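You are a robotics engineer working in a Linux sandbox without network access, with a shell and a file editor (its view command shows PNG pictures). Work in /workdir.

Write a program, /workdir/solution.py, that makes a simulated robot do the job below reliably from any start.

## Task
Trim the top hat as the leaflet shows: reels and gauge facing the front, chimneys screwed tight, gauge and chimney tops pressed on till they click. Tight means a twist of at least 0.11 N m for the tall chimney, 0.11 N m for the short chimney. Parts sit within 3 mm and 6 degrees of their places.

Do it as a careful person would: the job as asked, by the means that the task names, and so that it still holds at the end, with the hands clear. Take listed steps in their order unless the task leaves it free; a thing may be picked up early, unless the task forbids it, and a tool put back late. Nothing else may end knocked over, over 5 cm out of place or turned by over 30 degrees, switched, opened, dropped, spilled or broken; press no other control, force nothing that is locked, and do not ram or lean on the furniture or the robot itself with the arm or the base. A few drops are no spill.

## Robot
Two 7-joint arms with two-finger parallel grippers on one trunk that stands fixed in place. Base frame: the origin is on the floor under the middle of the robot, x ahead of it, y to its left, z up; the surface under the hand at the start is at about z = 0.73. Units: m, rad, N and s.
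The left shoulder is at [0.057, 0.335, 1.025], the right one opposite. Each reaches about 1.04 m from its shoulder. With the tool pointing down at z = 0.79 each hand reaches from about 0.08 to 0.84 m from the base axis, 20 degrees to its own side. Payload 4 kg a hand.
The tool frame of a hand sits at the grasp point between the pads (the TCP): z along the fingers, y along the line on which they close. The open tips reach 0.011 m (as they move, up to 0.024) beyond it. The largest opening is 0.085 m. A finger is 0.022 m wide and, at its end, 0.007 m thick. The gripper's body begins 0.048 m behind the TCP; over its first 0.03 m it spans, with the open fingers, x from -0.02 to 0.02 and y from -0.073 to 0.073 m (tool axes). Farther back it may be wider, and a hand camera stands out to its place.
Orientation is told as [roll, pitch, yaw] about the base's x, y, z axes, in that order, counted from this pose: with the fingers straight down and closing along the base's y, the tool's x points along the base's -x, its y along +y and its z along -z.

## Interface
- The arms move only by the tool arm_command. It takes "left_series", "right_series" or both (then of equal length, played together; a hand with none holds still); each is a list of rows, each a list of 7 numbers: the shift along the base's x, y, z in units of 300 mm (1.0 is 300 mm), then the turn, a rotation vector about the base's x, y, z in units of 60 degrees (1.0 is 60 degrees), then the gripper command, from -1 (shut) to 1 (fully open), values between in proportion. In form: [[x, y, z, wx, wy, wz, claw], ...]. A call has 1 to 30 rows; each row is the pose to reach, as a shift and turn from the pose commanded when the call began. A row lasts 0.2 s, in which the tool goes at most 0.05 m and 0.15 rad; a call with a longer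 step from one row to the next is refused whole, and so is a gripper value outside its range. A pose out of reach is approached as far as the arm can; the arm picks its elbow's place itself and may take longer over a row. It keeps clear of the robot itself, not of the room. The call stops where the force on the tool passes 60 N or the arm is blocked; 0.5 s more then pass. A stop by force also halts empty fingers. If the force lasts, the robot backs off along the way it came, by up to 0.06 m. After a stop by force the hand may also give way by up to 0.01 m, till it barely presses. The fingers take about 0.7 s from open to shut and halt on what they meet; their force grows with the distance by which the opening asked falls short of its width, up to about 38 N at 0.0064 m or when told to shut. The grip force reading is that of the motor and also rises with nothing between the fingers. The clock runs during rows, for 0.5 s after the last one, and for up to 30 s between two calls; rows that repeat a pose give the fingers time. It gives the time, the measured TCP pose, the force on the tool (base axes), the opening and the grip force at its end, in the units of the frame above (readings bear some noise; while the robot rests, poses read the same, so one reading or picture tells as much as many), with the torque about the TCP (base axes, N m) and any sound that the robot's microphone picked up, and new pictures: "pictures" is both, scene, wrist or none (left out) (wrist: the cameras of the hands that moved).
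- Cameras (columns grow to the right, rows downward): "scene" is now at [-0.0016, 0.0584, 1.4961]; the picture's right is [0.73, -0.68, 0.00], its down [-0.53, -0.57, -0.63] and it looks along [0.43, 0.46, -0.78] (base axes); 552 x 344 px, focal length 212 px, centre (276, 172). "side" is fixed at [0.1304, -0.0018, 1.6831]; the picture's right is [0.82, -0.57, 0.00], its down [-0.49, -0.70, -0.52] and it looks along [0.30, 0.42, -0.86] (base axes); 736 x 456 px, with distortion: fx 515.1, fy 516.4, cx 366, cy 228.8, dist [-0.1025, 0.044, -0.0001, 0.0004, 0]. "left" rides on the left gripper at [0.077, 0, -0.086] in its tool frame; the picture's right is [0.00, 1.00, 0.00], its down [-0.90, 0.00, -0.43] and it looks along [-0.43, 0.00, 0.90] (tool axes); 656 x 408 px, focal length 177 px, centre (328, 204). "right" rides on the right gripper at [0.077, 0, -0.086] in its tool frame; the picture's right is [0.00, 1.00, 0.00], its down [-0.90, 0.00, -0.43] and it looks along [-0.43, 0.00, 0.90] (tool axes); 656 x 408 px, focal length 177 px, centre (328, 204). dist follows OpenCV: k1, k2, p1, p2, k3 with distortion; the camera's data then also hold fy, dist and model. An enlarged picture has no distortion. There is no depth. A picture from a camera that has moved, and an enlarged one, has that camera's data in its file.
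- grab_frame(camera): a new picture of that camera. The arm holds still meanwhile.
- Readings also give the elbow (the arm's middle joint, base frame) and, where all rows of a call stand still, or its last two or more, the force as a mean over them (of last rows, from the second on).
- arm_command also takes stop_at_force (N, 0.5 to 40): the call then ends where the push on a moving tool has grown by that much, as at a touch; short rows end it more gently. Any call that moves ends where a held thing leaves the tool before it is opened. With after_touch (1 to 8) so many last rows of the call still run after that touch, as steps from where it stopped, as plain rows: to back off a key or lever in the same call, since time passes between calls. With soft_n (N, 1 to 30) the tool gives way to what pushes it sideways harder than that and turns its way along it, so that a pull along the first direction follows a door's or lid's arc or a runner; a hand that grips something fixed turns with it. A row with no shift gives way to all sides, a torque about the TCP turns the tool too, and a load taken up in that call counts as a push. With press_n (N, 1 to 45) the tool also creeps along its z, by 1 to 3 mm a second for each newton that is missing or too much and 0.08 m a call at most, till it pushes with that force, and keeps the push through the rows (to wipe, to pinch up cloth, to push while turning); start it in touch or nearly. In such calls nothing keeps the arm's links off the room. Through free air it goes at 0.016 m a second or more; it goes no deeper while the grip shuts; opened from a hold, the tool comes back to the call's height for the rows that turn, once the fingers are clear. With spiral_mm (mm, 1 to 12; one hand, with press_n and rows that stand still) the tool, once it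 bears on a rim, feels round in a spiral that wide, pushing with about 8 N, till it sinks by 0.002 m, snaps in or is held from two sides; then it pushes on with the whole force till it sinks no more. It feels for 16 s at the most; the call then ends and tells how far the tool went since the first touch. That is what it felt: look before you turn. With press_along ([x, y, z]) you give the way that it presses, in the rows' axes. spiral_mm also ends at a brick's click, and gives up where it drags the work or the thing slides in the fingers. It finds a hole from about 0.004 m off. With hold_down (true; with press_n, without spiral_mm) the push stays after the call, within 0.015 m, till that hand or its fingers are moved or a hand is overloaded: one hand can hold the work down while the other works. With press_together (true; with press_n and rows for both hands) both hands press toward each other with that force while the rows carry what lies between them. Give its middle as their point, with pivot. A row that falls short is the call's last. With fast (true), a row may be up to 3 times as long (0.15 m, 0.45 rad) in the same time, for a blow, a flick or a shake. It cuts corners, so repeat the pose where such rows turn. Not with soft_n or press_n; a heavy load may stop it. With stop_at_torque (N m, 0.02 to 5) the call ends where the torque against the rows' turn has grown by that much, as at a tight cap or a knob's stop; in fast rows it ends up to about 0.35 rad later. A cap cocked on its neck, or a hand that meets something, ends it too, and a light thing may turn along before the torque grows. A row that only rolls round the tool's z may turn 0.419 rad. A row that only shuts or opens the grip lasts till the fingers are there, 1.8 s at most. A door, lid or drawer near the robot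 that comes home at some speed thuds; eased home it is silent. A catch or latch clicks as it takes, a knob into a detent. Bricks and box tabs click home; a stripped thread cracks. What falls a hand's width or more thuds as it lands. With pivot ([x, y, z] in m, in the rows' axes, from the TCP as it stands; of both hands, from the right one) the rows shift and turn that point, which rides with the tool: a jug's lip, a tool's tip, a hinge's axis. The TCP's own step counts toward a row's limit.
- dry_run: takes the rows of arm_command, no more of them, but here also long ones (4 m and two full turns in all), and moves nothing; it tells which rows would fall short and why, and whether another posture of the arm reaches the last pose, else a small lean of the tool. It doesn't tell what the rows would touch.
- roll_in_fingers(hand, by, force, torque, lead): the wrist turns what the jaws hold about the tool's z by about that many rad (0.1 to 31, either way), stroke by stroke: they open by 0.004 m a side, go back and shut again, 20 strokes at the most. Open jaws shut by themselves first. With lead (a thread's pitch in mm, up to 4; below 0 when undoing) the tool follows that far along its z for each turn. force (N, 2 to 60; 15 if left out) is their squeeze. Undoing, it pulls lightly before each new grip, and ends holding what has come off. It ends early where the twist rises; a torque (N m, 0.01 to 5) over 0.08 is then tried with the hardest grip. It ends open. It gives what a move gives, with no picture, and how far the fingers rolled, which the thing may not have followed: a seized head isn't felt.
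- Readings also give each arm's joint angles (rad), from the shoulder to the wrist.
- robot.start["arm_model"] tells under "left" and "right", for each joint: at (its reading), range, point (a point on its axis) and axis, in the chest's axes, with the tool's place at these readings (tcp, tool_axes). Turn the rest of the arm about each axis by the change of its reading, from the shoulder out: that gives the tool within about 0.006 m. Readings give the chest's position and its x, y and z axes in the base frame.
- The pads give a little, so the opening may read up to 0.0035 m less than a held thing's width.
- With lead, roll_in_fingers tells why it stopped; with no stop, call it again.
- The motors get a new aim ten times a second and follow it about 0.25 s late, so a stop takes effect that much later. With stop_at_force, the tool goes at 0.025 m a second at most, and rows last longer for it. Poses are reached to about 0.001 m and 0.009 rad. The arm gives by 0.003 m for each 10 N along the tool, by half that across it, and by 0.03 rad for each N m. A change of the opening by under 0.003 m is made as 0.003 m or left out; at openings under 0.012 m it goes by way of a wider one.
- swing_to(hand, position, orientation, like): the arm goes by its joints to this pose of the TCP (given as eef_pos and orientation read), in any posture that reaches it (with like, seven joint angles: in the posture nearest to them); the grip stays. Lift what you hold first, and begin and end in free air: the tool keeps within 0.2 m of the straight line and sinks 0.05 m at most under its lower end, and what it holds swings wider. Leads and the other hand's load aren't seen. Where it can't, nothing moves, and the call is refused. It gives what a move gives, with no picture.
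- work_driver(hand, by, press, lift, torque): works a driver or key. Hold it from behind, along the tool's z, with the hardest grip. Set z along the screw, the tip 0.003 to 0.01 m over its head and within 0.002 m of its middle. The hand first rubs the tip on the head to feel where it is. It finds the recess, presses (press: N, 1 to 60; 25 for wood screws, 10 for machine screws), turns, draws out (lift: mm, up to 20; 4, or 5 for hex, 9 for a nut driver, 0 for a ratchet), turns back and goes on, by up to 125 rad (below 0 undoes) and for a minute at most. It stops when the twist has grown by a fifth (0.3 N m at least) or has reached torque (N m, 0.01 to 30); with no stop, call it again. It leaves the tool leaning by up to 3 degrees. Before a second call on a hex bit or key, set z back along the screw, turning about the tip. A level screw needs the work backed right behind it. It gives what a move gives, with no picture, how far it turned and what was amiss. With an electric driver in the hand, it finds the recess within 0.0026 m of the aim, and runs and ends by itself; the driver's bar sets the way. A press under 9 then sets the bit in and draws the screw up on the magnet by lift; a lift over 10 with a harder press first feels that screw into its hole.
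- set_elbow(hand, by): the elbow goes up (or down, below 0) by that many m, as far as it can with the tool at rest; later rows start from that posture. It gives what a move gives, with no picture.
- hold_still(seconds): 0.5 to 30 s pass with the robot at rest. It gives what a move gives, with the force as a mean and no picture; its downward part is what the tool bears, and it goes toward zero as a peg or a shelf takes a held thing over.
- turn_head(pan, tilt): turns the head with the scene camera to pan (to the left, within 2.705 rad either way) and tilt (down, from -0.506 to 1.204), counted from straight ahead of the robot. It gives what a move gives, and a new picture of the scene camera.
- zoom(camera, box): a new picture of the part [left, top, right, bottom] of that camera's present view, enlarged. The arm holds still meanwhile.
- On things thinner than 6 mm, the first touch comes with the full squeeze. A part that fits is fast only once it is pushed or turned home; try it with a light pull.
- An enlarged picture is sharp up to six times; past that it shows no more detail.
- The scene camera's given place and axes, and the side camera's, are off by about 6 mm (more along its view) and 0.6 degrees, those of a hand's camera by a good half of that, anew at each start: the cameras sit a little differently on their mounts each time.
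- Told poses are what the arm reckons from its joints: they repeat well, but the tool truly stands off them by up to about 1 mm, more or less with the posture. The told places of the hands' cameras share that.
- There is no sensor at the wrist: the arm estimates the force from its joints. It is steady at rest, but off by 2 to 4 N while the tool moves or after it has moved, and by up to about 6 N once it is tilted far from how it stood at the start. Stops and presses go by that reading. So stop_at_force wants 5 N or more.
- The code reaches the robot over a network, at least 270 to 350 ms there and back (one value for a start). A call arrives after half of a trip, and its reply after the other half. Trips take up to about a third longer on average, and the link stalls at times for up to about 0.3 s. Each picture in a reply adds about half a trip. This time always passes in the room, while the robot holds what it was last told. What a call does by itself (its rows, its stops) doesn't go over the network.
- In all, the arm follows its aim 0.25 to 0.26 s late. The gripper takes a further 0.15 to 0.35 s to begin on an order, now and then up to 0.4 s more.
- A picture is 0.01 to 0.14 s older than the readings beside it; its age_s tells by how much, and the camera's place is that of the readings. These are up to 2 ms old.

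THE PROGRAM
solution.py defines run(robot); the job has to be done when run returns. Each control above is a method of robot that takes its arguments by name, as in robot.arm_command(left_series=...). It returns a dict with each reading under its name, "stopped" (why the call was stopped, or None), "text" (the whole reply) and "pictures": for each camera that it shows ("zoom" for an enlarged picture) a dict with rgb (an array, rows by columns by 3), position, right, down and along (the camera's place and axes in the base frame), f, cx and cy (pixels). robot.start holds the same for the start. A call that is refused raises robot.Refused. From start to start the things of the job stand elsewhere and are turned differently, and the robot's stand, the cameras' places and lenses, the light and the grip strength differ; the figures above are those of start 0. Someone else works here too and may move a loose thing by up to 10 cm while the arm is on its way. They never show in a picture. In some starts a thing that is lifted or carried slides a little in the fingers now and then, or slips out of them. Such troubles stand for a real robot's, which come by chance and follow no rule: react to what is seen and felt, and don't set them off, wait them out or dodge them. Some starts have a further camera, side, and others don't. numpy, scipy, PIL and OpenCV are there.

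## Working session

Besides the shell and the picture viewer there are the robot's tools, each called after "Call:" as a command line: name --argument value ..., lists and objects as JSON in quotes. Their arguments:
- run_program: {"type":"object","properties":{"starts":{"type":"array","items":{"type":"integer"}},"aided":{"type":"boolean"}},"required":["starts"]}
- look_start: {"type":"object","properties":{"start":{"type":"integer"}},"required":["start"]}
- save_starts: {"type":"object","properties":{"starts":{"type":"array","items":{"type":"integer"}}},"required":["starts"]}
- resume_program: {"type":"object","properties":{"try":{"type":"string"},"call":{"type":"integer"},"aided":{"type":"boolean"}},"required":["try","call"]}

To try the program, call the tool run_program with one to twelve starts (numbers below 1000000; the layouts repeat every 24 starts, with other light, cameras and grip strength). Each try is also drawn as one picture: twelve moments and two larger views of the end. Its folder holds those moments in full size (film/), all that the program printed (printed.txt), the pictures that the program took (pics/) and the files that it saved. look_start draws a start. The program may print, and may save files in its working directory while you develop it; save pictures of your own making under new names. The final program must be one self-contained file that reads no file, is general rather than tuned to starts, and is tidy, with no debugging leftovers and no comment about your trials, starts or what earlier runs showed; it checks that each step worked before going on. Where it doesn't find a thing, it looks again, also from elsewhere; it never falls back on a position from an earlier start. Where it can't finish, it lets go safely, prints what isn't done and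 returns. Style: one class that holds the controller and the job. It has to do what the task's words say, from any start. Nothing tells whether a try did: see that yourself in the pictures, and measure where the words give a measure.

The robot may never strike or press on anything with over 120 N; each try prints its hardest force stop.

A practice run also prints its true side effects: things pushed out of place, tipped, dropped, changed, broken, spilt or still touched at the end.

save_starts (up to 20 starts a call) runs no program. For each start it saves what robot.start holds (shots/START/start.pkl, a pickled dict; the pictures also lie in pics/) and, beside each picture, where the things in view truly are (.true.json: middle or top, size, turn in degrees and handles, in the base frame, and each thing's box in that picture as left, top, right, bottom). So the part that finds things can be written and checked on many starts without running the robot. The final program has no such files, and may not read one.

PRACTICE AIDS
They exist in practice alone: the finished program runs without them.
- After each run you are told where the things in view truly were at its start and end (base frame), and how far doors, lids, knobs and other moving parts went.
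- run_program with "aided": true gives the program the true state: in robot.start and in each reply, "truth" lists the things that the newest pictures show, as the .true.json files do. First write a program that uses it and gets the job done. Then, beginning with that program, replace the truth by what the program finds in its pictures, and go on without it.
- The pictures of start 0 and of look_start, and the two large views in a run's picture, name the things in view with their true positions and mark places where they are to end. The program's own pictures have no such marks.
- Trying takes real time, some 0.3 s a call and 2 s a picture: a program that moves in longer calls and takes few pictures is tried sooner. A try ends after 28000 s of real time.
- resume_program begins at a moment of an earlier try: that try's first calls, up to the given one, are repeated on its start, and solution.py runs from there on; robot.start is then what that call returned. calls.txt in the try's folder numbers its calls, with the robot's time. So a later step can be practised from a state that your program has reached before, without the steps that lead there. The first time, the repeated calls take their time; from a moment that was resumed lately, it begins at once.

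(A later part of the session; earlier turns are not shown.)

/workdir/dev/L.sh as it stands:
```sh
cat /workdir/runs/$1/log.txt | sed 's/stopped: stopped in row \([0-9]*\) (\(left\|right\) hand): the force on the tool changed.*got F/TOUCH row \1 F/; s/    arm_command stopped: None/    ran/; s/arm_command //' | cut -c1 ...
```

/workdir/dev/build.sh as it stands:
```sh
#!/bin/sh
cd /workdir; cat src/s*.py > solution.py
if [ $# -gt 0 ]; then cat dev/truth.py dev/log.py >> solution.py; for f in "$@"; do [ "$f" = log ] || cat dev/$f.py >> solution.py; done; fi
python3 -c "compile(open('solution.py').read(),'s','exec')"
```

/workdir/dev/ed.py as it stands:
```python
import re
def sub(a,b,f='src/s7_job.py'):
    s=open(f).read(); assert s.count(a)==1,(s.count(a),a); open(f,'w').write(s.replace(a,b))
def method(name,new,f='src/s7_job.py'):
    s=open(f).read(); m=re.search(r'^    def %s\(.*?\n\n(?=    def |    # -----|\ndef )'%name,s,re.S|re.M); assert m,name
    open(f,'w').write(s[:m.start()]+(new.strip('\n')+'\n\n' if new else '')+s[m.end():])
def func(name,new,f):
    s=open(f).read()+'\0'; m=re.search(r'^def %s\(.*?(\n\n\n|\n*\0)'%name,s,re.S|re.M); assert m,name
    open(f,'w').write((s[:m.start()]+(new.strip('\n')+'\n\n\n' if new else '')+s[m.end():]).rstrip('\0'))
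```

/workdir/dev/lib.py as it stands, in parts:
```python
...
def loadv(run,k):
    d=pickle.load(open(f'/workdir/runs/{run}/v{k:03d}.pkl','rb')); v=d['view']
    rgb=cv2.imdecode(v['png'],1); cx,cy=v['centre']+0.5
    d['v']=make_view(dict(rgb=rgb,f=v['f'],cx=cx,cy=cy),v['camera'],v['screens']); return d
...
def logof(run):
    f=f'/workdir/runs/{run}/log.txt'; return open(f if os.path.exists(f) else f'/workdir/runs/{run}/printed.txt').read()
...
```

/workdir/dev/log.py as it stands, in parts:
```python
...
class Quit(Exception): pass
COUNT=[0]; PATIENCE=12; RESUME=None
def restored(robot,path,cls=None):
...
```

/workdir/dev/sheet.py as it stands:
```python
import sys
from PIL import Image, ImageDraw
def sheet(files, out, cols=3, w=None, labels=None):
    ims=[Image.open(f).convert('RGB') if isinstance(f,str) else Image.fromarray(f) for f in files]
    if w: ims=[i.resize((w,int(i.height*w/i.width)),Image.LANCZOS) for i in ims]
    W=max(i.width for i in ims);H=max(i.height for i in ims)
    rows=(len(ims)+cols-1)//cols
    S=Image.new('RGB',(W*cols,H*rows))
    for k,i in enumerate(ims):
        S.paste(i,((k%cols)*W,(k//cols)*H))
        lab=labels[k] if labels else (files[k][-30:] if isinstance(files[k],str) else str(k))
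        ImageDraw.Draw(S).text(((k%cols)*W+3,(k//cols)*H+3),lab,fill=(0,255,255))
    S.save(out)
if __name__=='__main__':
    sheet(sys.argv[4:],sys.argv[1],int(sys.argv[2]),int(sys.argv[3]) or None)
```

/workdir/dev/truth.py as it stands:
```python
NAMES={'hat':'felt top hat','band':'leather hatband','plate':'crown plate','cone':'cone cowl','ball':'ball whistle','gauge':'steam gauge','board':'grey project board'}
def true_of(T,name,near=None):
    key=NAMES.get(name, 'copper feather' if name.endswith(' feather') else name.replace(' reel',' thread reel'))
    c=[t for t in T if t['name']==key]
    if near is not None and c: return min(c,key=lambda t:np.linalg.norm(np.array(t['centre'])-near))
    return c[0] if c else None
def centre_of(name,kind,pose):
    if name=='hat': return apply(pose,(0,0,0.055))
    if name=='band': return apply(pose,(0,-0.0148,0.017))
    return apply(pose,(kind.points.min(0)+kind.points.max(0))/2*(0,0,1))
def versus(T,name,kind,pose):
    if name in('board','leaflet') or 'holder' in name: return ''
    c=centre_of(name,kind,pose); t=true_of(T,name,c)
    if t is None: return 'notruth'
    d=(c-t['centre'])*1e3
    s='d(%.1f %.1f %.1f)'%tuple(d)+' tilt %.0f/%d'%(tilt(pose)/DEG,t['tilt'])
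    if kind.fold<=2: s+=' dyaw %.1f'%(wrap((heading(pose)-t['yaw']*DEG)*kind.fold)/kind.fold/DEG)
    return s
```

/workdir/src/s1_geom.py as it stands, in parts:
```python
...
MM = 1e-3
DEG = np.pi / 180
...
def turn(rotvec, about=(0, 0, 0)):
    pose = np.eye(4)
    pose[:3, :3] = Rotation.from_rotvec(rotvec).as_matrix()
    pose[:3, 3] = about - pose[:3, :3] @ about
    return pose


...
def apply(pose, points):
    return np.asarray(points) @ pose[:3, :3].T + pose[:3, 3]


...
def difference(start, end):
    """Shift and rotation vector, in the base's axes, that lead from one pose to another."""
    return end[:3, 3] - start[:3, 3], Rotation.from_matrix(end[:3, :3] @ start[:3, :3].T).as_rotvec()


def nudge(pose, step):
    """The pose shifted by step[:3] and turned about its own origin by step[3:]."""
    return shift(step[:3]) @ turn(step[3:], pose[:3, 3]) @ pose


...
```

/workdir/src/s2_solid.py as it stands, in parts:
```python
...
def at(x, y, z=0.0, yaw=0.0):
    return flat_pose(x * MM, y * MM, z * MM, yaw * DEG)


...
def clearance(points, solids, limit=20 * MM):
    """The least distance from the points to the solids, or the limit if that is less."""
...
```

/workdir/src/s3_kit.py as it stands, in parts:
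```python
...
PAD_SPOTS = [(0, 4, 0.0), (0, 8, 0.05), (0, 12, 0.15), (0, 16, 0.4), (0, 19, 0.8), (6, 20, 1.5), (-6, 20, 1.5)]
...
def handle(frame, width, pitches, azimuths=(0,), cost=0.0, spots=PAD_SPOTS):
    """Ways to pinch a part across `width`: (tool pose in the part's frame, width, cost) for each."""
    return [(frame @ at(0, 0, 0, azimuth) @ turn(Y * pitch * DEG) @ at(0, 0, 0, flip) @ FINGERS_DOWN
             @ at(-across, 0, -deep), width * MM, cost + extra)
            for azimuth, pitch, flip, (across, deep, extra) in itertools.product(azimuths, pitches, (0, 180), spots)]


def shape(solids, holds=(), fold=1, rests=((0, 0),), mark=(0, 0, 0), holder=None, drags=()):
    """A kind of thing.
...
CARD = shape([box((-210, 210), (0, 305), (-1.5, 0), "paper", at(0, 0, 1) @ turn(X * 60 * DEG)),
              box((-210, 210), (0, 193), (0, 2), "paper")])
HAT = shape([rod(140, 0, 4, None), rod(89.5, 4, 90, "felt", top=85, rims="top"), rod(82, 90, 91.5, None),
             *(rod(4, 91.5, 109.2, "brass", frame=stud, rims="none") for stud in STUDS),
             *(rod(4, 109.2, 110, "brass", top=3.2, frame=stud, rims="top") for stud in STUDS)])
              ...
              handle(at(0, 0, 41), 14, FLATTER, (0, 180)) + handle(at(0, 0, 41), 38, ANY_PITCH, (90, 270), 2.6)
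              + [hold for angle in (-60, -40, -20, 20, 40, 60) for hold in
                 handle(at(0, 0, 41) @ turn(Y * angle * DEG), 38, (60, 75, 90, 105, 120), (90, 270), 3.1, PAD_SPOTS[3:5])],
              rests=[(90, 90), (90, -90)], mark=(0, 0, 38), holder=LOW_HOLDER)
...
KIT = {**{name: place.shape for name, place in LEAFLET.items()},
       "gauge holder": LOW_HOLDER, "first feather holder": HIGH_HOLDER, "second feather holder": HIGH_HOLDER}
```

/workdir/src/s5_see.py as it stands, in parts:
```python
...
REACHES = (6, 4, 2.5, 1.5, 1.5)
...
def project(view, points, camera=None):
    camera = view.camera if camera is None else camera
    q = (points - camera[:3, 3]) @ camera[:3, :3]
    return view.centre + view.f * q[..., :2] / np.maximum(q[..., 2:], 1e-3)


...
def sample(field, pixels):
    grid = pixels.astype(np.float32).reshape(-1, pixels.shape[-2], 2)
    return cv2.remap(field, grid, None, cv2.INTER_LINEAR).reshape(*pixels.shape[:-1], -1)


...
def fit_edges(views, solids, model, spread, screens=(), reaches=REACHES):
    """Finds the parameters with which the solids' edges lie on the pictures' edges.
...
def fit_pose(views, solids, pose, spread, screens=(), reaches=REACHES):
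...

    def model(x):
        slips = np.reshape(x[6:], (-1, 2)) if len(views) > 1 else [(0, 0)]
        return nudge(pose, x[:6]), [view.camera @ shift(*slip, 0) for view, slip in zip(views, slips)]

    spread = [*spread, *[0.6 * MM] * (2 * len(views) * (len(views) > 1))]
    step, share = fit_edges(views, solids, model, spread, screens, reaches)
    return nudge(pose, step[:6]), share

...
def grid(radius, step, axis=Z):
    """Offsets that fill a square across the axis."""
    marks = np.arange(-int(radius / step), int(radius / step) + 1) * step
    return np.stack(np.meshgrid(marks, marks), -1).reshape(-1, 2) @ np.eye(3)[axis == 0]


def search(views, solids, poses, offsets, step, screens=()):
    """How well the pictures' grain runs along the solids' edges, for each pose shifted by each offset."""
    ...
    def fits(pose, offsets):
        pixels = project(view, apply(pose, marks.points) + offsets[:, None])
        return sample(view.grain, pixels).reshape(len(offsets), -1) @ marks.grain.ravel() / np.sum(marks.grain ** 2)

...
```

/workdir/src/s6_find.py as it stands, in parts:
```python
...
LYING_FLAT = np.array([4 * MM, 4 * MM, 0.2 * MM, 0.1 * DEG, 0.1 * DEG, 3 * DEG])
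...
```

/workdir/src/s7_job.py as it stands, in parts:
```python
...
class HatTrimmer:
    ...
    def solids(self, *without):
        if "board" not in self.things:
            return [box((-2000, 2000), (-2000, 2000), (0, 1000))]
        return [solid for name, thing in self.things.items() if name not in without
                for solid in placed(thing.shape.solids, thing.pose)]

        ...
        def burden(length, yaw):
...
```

Call:
resume_program --try "046_start12" --call 204

```text
start 12: the program ran to its end; ended at 526 s after 4 calls; force stops 0; side effects: none; picture: runs/049_start12/film.png
truly, at the start (base frame, m): felt top hat middle [0.814, 0.059, 0.794], turned -135.0 degrees; leather hatband middle [1.028, 0.327, 0.756], turned 88.0 degrees; red thread reel middle [0.552, -0.045, 0.757], turned 146.0 degrees; yellow thread reel middle [0.62, 0.04, 0.757], turned -135.0 degrees; green thread reel middle [0.51, -0.075, 0.757], turned -142.0 degrees; blue thread reel middle [0.578, -0.002, 0.757], turned -135.0 degrees; purple thread reel middle [0.553, -0.112, 0.757], turned -135.0 degrees; copper feather middle [0.724, -0.21, 0.8], turned -135.0 degrees; copper feather middle [0.681, -0.253, 0.8], turned -135.0 degrees; crown plate middle [0.515, -0.232, 0.748], turned 36.0 degrees; tall chimney middle [0.628, -0.214, 0.773], turned -135.0 degrees; cone cowl middle [0.59, -0.299, 0.751], turned 60.0 degrees; short chimney middle [0.582, -0.169, 0.762], turned -135.0 degrees; ball whistle middle [0.43, -0.103, 0.752], turned -54.0 degrees; steam gauge middle [0.765, -0.181, 0.746], turned -100.0 degrees
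truly, at the end (base frame, m): felt top hat middle [0.814, 0.059, 0.794], turned -135.0 degrees; leather hatband middle [0.804, 0.069, 0.76], turned -135.0 degrees; red thread reel middle [0.829, 0.171, 0.764], turned -156.0 degrees; yellow thread reel middle [0.778, 0.166, 0.764], turned -131.0 degrees; green thread reel middle [0.735, 0.139, 0.764], turned -98.0 degrees; blue thread reel middle [0.708, 0.096, 0.764], turned -109.0 degrees; purple thread reel middle [0.702, 0.045, 0.764], turned -84.0 degrees; copper feather middle [0.724, -0.21, 0.8], turned -135.0 degrees; copper feather middle [0.681, -0.253, 0.8], turned -135.0 degrees; crown plate middle [0.811, 0.063, 0.84], turned -134.0 degrees; tall chimney middle [0.628, -0.214, 0.773], turned -135.0 degrees; cone cowl middle [0.59, -0.299, 0.751], turned 60.0 degrees; short chimney middle [0.801, 0.024, 0.861], turned -133.0 degrees; ball whistle middle [0.43, -0.103, 0.752], turned -54.0 degrees; steam gauge middle [0.765, -0.181, 0.746], turned -100.0 degrees
resumed from /workdir/runs/046_start12/state_207_5056.pkl 505.6
left [-1.84  0.48 -1.84  1.67  0.46  1.61  0.04] psi 43 True [0.31  0.495 1.105]
right [-1.93  0.35 -1.76  1.67  0.35  1.54  0.2 ] psi 32 True [ 0.31  -0.495  1.104]
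[208|506] TROUBLE the robot refused swing_to: it found no way there; nothing moved
[209|506] TROUBLE the robot refused swing_to: it found no way there; nothing moved
[210|523] swing right [-1.06  0.61 -1.24  1.19  0.59  1.69  0.01] psi 45
```

```bash
cd /workdir; sed -i 's/PATIENCE=12/PATIENCE=40/' dev/log.py; cat > dev/c58.py <<'EOF'
exec(open('/workdir/dev/lib.py').read())
import re
ims=[];lab=[]
for run in sys.argv[1:]:
    k=int(re.search(r'card v(\d+)',logof(run)).group(1)); v=loadv(run,k)['v']; P=loadv(run,k+4)['things']['leaflet'][0]
    F=P@CARD.solids[0].frame; xs,ys=np.meshgrid(np.linspace(-.21,.21,630),np.linspace(.305,0,457))
    ims.append(sample(v.rgb,project(v,apply(F,np.dstack([xs,ys,0*xs]))))); lab.append(run)
sheet(ims,'dev/a.png',2,None,lab)
EOF
OMP_NUM_THREADS=1 python3 dev/c58.py 046_start1[2-5] 2>&1 || OMP_NUM_THREADS=1 python3 dev/c58.py 046_start12 046_start13 046_start14 046_start15; for r in 12 13 14 15; do echo == $r; sh dev/L.sh 046_start$r 150 | grep -a 'TROUBLE\|False\|BLIND\|stop)\|reach\|SLID.*[1-9]\.\|round\|close\|put: ' | grep -v swing_to | awk '!/put:/ || $NF+0>1 {print}' | head -24; done
```

```text
Traceback (most recent call last):
  File "/workdir/dev/c58.py", line 5, in <module>
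    k=int(re.search(r'card v(\d+)',logof(run)).group(1)); v=loadv(run,k)['v']; P=loadv(run,k+4)['things']['leaflet'][0]
                                   ~~~~~^^^^^
  File "<string>", line 25, in logof
FileNotFoundError: [Errno 2] No such file or directory: '/workdir/runs/046_start1[2-5]/printed.txt'
== 12
[35|68] round 9 20 right [ 130. -110.] ['band', 'red reel', 'yellow reel', 'green reel', 'blue reel']
[39|106] close 21 22 right [209. 128.] ['band', 'ball', 'gauge']
[43|125] close 23 24 right [200. 157.] ['band', 'ball']
[48|165] round 25 26 left [-320.    0.] ['band']
[48|165] PLAN band left lean 60/60 w 3.0 (stop) 0.2s
[57|189] PLAN band left lean 50/50 w 3.0 (stop) 0.2s
[81|262]   inhand v33 SLID [-1.5  0.9 -0.9] None
[200|497]   put: above goal [ 0.3 -0.4  4.6]
[205|506]   screwed False lean 0  hat None
[206|506]   screwed False lean 0  hat None
[207|506]   screwed False lean 0  hat None
[208|506]   screwed False lean 0  hat None
== 13
[39|81] round 9 20 right [ 130. -110.] ['band', 'red reel', 'yellow reel', 'green reel', 'blue reel']
[43|118] close 21 22 right [256. 123.] ['band', 'ball', 'gauge', 'right feather', 'left feather']
[47|130] close 23 24 right [174.  43.] ['band', 'ball']
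[53|173] round 25 26 left [-320.    0.] ['band']
[53|173] PLAN band left lean 40/40 w 3.0 (stop) 0.7s
[62|197] PLAN band left lean 40/40 w 3.0 (stop) 0.3s
[80|240]   inhand v33 SLID [-7.5 11.6 -6. ] None
[124|333] TROUBLE the green reel slipped out of the fingers
[130|342] round 48 50 left [ 230. -136.] ['green reel']
[169|412]   inhand v63 SLID [0.8 6.1 0.5] None
[172|420]   put: above goal [ 0.5 -0.7  1.3]
[193|462] TROUBLE the plate sits badly in the fingers
[212|517]   put: above goal [1.1 0.2 1.6]
[235|557]   inhand v84 SLID [ 0.2 -0.6  2.6] None
[237|563]   put: above goal [ 0.5 -1.8  3.7]
[384|887] TROUBLE the tall chimney won't go onto its place
[387|895]   inhand v122 SLID [-2.  -1.3 -4.5] None
[403|935]   put: above goal [-0.4 -0.2  2.6]
[570|1262]   put: above goal [ 0.7 -0.6  2.4]
[589|1290] TROUBLE the ball doesn't click
[589|1290]   pressed lean 18 False
[605|1314] TROUBLE the ball doesn't click
[605|1314]   pressed lean 18 False
[628|1348] TROUBLE the ball doesn't click
== 14
[37|67] round 9 20 right [ 130. -110.] ['band', 'red reel', 'yellow reel', 'green reel', 'blue reel']
[41|106] close 21 22 right [292. -52.] ['band', 'purple reel', 'gauge', 'right feather', 'left feather']
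[45|131] close 23 24 right [315. 130.] ['band', 'gauge', 'right feather', 'left feather', 'gauge holder']
[49|160] close 25 26 right [181. 122.] ['band', 'gauge', 'gauge holder']
[54|201] round 27 28 left [-320.   -0.] ['band']
[54|201] PLAN band left lean 50/50 w 3.0 (stop) 0.6s
[130|365]   ref v52 SLID [-1.  0.  0.] None
[181|464]   put: above goal [0.3 0.3 3.1]
[261|656]   put: above goal [0.5 0.2 2.9]
[402|947] PLAN gauge right lean 2/0 w 38.0 (stop) 1.8s
[409|975] PLAN gauge left lean 3/0 w 38.0 (stop) 1.8s
[413|988]     ran F [-1.6 -1.8  2. ] ['left hand out of reach, approached as far as the arm can: row 4 (row 4: joint 4 at its end (1 is at the shoulde
[415|992] TROUBLE the fingers didn't get hold of the gauge
[415|992] PLAN gauge right lean 2/0 w 38.0 (stop) 1.1s
[428|1027]   put: above goal [0.2 0.3 3.9]
[433|1038]   locate v116 gauge False 0.08 0.13 moved [0. 0. 0.] 0.0 err 
[435|1042]   REVIEW False 0.73 0.73 0.76 board [0. 0. 0.]
[436|1048] TROUBLE the gauge isn't where it was
[442|1056] round 118 120 left [260. -80.] ['gauge']
[446|1079] close 121 122 left [319. -64.] ['gauge']
[463|1124]   pressed lean 0 False
[464|1124]   pressed lean 0 False
[465|1124]   pressed lean 0 False
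== 15
[37|70] round 9 20 right [ 130. -110.] ['band', 'red reel', 'yellow reel', 'green reel', 'blue reel']
[41|107] close 21 22 right [179. 118.] ['band', 'yellow reel', 'short chimney', 'ball', 'gauge']
[45|124] close 23 24 right [ 148. -126.] ['band', 'yellow reel', 'short chimney', 'ball']
[49|133] close 25 26 right [311.  -7.] ['band', 'short chimney', 'ball']
[54|173] round 27 28 left [-320.    0.] ['band']
[54|173] PLAN band left lean 40/40 w 3.0 (stop) 1.2s
[63|200] PLAN band left lean 30/30 w 3.0 (stop) 0.3s
[202|480]   put: above goal [ 0.  -0.1  2.2]
[455|995] PLAN gauge right lean 29/60 w 38.0 (stop) 1.1s
[486|1062] PLAN gauge right lean 0/0 w 14.0 (stop) 0.9s
[550|1189] PLAN left feather right lean 0/0 w 2.4 (stop) 0.4s
```

View /workdir/dev/a.png

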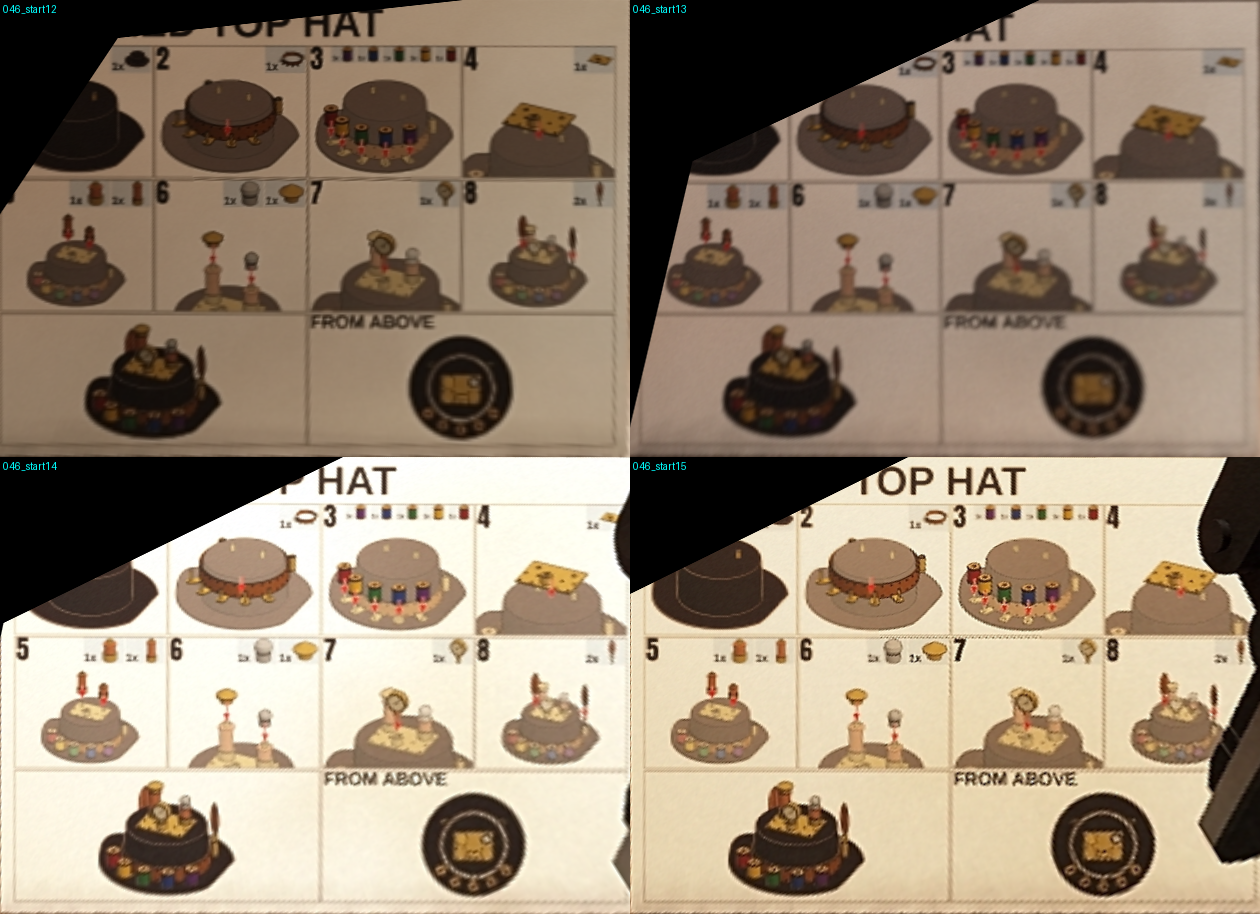

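```bash
cd /workdir; awk 'length>120 {print FILENAME":"FNR": "length": "$0}' src/s*.py; (seq 0 11 | OMP_NUM_THREADS=1 timeout 500 xargs -P2 -n1 python3 dev/mock.py > /tmp/mock.txt 2>&1 &) ; python3 -m pyflakes --version 2>&1 | head -1
```

```text
src/s3_kit.py:82: 123:                  handle(at(0, 0, 41) @ turn(Y * angle * DEG), 38, (60, 75, 90, 105, 120), (90, 270), 3.1, PAD_SPOTS[3:5])],
src/s5_see.py:219: 123:         merit = np.array([fits(option, offsets) - 0.2 * np.linalg.norm(difference(pose, option)[1]) for option in options])
src/s7_job.py:291: 123:         step, share = fit_edges(views, HAT.solids, lambda x: (nudge(hat, x[:6]), [t @ nudge(mount, x[6:]) for t in tools]),
src/s7_job.py:292: 121:                                 [*LYING_FLAT, *[4 * MM] * 3, *[0.5 * DEG] * 3], reaches=(20, 14, 9, 6, 4, 2.5, 1.5, 1.5))
src/s7_job.py:303: 123:         poses = [board @ at(x, y, -9, yaw) for x in range(-200, 201, 100) for y in (200, 300) for yaw in range(-18, 19, 3)]
src/s7_job.py:367: 124:         points = np.unique(np.round(np.concatenate([spot + grid(radius, 0.004) for spot in spots]) / 0.004), axis=0) * 0.004
src/s7_job.py:488: 122:         loose = [name for name in self.things if name in KIT and name not in (*self.on_hat, self.held and self.held.name)]
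src/s7_job.py:581: 123:             if stand.shape is kind.holder and clearance(apply(stand.pose, [0.03 * Z]), self.solids(name, holder)) > 5 * MM:
src/s7_job.py:595: 124:             grips = [(node, *np.unravel_index(hold, best.shape[1:])) for start, end, hold in chain for node in (start, end)]
src/s7_job.py:903: 123:             least, pose = min(itertools.starmap(burden, itertools.product(lengths, (0, 12, 24))), key=lambda pair: pair[0])
python3.13: No module named pyflakes
```

```bash
cd /workdir; cat > /tmp/e2.py <<'EOF'
exec(open('/workdir/dev/ed.py').read())
sub('''              + [hold for angle in (-60, -40, -20, 20, 40, 60) for hold in
                 handle(at(0, 0, 41) @ turn(Y * angle * DEG), 38, (60, 75, 90, 105, 120), (90, 270), 3.1, PAD_SPOTS[3:5])],''','''              + [hold for angle in (-60, -40, -20, 20, 40, 60) for hold in
                 handle(at(0, 0, 41) @ turn(Y * angle * DEG), 38, range(60, 121, 15), (90, 270), 3.1, PAD_SPOTS[3:5])],''','src/s3_kit.py')
sub('''        merit = np.array([fits(option, offsets) - 0.2 * np.linalg.norm(difference(pose, option)[1]) for option in options])
''','''        merit = np.array([fits(option, offsets) - 0.2 * np.linalg.norm(difference(pose, option)[1])
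                          for option in options])
''','src/s5_see.py')
sub('''        step, share = fit_edges(views, HAT.solids, lambda x: (nudge(hat, x[:6]), [t @ nudge(mount, x[6:]) for t in tools]),
                                [*LYING_FLAT, *[4 * MM] * 3, *[0.5 * DEG] * 3], reaches=(20, 14, 9, 6, 4, 2.5, 1.5, 1.5))
''','''
        def model(x):
            return nudge(hat, x[:6]), [tool @ nudge(mount, x[6:]) for tool in tools]

        spread = [*LYING_FLAT, *[4 * MM] * 3, *[0.5 * DEG] * 3]
        step, share = fit_edges(views, HAT.solids, model, spread, reaches=(20, 14, 9, *REACHES))
''')
sub('''        poses = [board @ at(x, y, -9, yaw) for x in range(-200, 201, 100) for y in (200, 300) for yaw in range(-18, 19, 3)]
''','''        poses = [board @ at(x, y, -9, yaw)
                 for x in range(-200, 201, 100) for y in (200, 300) for yaw in range(-18, 19, 3)]
''')
sub('''        points = np.unique(np.round(np.concatenate([spot + grid(radius, 0.004) for spot in spots]) / 0.004), axis=0) * 0.004
''','''        points = np.concatenate([spot + grid(radius, 0.004) for spot in spots])
        points = np.unique(np.round(points / 0.004), axis=0) * 0.004
''')
sub('''        loose = [name for name in self.things if name in KIT and name not in (*self.on_hat, self.held and self.held.name)]
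''','''        taken = (*self.on_hat, self.held and self.held.name)
        loose = [name for name in self.things if name in KIT and name not in taken]
''')
sub('''            if stand.shape is kind.holder and clearance(apply(stand.pose, [0.03 * Z]), self.solids(name, holder)) > 5 * MM:
''','''            mouth = apply(stand.pose, [0.03 * Z])
            if stand.shape is kind.holder and clearance(mouth, self.solids(name, holder)) > 5 * MM:
''')
sub('''            grips = [(node, *np.unravel_index(hold, best.shape[1:])) for start, end, hold in chain for node in (start, end)]
''','''            grips = [(node, *np.unravel_index(hold, best.shape[1:])) for *ends, hold in chain for node in ends]
''')
sub('''            least, pose = min(itertools.starmap(burden, itertools.product(lengths, (0, 12, 24))), key=lambda pair: pair[0])
''','''            options = [burden(length, yaw) for length in lengths for yaw in (0, 12, 24)]
            least, pose = min(options, key=lambda option: option[0])
''')
EOF
python3 /tmp/e2.py; awk 'length>120 {print FILENAME":"FNR": "length}' src/s*.py; sleep 100; cat /tmp/mock.txt | cut -c1-420; pgrep -f mock.py | wc -l
```

```text
0 cpu 15 sim 567 pics 91 band:l 15/15, redl:l 15/15, yell:l 15/15, grel:l 0/0, blul:l 0/0, purl:l 0/0, plae:l 0/0, shoy:l 0/0, screw:l 0 sw210 0s, taly:l 0/0, screw:l 0 sw210 0s, hat 0 0 1s, slid:l 0, cone:l 0/0, press:l 0, ball:l 0/0, press:l 0, gaue:l 0/0, press:l 0, rigr:l 0/0, lefr:l 10/10v
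1 cpu 19 sim 591 pics 94 band:l 20/20, redl:l 15/15, yell:l 15/15, grel:l 0/0, blul:l 15/15(stop w28) 4s, blul:l 0/0, purl:l 0/0, plae:l 0/0, shoy:l 31/60v, screw:l 0 sw210 0s, taly:l 0/0, screw:l 0 sw210 0s, hat 0 0 1s, slid:l 0, cone:l 0/0, press:l 0, ball:l 0/0, press:l 0, gaue:l 0/0, press:l 0, rigr:l 0/0, lefr:l 10/10v
2 cpu 15 sim 621 pics 97 band:l 20/20, redl:l 0/0, yell:l 0/0, grel:l 0/0, blul:l 0/0, purl:l 0/0, plae:l 10/10, shoy:l 15/15, screw:l 15 sw135 0s, taly:l 15/15, screw:l 30 sw120 0s, hat 0 24 1s, slid:l 10, cone:l 15/15, press:l 10, ball:l 15/15, press:l 10, gaue:r 30/30, press:l 10, rigr:r 20/20, lefr:r 0/0(stop w2), lefr:l 40/40, slid:l 15
3 cpu 15 sim 653 pics 99 band:l 50/50(stop w3), band:l 20/20, redl:l 15/15, yell:l 0/0, grel:l 0/0, blul:l 0/0, purl:l 0/0, plae:l 10/10, shoy:l 15/15, screw:r 15 sw135 0s, taly:r 15/15, screw:r 30 sw105 0s, hat 0 24 1s, slid:r 10, cone:r 15/15, press:r 20, ball:r 15/15, press:r 10, gaue:r 10/10, press:r 10, rigr:r 10/10, lefr:r 0/0(stop w2), lefr:l 40/40, slid:r 15
4 cpu 15 sim 672 pics 97 band:l 40/40, redl:l 30/30, yell:l 0/0, grel:l 0/0, blul:l 0/0, purl:l 0/0, plae:l 10/10, shoy:l 15/15, screw:l 30 sw105 0s, taly:l 30/30, screw:l 30 sw75 0s, hat 0 24 1s, slid:l 20, cone:l 30/30, press:l 20, ball:l 15/15, press:l 20, gaue:r 30/30, press:l 10, rigr:r 30/30, lefr:r 0/0(stop w2), lefr:l 40/40, slid:l 30
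5 cpu 15 sim 668 pics 97 band:l 25/25, redl:l 15/15, yell:l 0/0, grel:l 0/0, blul:l 0/0, purl:l 0/0, plae:r 20/20, shoy:r 15/15, screw:l 15 sw105 0s, taly:l 15/15, screw:l 30 sw90 0s, hat 0 24 1s, slid:l 10, cone:l 15/15, press:l 20, ball:l 15/15, press:l 20, gaue:r 20/20, press:l 10, rigr:r 20/20, lefr:r 0/0(stop w2), lefr:l 40/40, slid:l 30
6 cpu 16 sim 584 pics 93 band:l 20/20(stop w57), band:l 20/20, redl:l 0/0, yell:l 15/15, grel:l 0/0, blul:l 0/0, purl:l 0/0, plae:l 0/0, shoy:l 0/0, screw:l 0 sw210 0s, taly:l 0/0, screw:l 0 sw210 0s, hat 0 0 1s, slid:l 0, cone:l 17/45v, press:l 0, ball:l 15/15, press:l 0, gaue:l 0/0, press:l 0, rigr:l 0/0, lefr:l 10/10v
7 cpu 19 sim 615 pics 96 band:l 20/20(stop w57), band:l 15/15, redl:l 15/15, yell:l 15/15, grel:l 15/15, blul:l 15/15(stop w28) 4s, blul:l 0/0, purl:l 0/0, plae:l 0/0, shoy:l 0/0, screw:l 0 sw210 0s, taly:l 0/0, screw:l 0 sw210 0s, hat 0 0 1s, slid:l 0, cone:l 30/30, press:l 0, ball:l 0/0, press:l 0, gaue:l 0/0, press:l 0, rigr:l 0/0, lefr:l 10/10v
8 cpu 18 sim 685 pics 102 band:l 30/30(stop w3), band:l 20/20, redl:l 15/15, yell:l 0/0, grel:l 0/0, blul:l 0/0, purl:l 0/0, plae:l 10/10, shoy:l 1/1(stop w28) 2s, shoy:l 31/60v, screw:l 15 sw105 0s, taly:l 15/15, screw:l 30 sw90 0s, hat 0 24 0s, slid:l 10, cone:l 15/15, press:l 20, ball:l 15/15, press:l 20, gaue:r 20/20, press:l 10, rigr:r 20/20, lefr:r 0/0(stop w2), lefr:l 40/40, slid:l 30
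9 cpu 23 sim 584 pics 93 band:l 15/15(stop w57), band:l 20/20, redl:l 15/15, yell:l 15/15, grel:l 0/0, blul:l 0/0, purl:l 0/0, plae:l 0/0, shoy:l 0/0, screw:l 0 sw210 0s, taly:l 0/0, screw:l 0 sw210 0s, hat 0 0 1s, slid:l 0, cone:l 15/15, travel 4s, travel 5s, press:l 0, ball:l 0/0, press:l 0, gaue:l 0/0, press:l 0, rigr:l 0/0, lefr:l 10/10v
10 cpu 15 sim 704 pics 99 band:l 40/40(stop w3), band:l 20/20, redl:l 15/15, yell:l 0/0, grel:l 0/0, blul:l 0/0, purl:l 0/0, plae:r 20/20, !reach[0.724 2.122 2.006], shoy:r 15/15, screw:r 15 sw105 0s, taly:r 30/30, screw:r 30 sw75 0s, hat 0 24 1s, slid:r 20, cone:r 30/30, press:l 20, ball:r 15/15, press:r 20, gaue:r 20/20, press:l 10, rigr:r 20/20, lefr:r 0/0(stop w2), lefr:l 40/40, slid:l 30
11 cpu 18 sim 625 pics 98 band:l 20/20, redl:l 15/15, yell:l 15/15, grel:l 15/15, blul:l 15/15, purl:l 0/0, plae:l 0/0, shoy:l 34/60v, screw:l 0 sw210 0s, taly:l 0/0, screw:l 0 sw210 0s, hat 0 0 1s, slid:l 0, cone:l 0/0, press:l 0, ball:l 0/0, press:l 0, gaue:l 0/0(stop w38) 4s, gaue:l 30/60v(stop w38), gaue:l 0/0, press:l 0, rigr:l 0/0, lefr:l 10/10
0
```

```bash
cd /workdir; dev/build.sh log; cp -r src src_bak50
```

```text
(no output)
```

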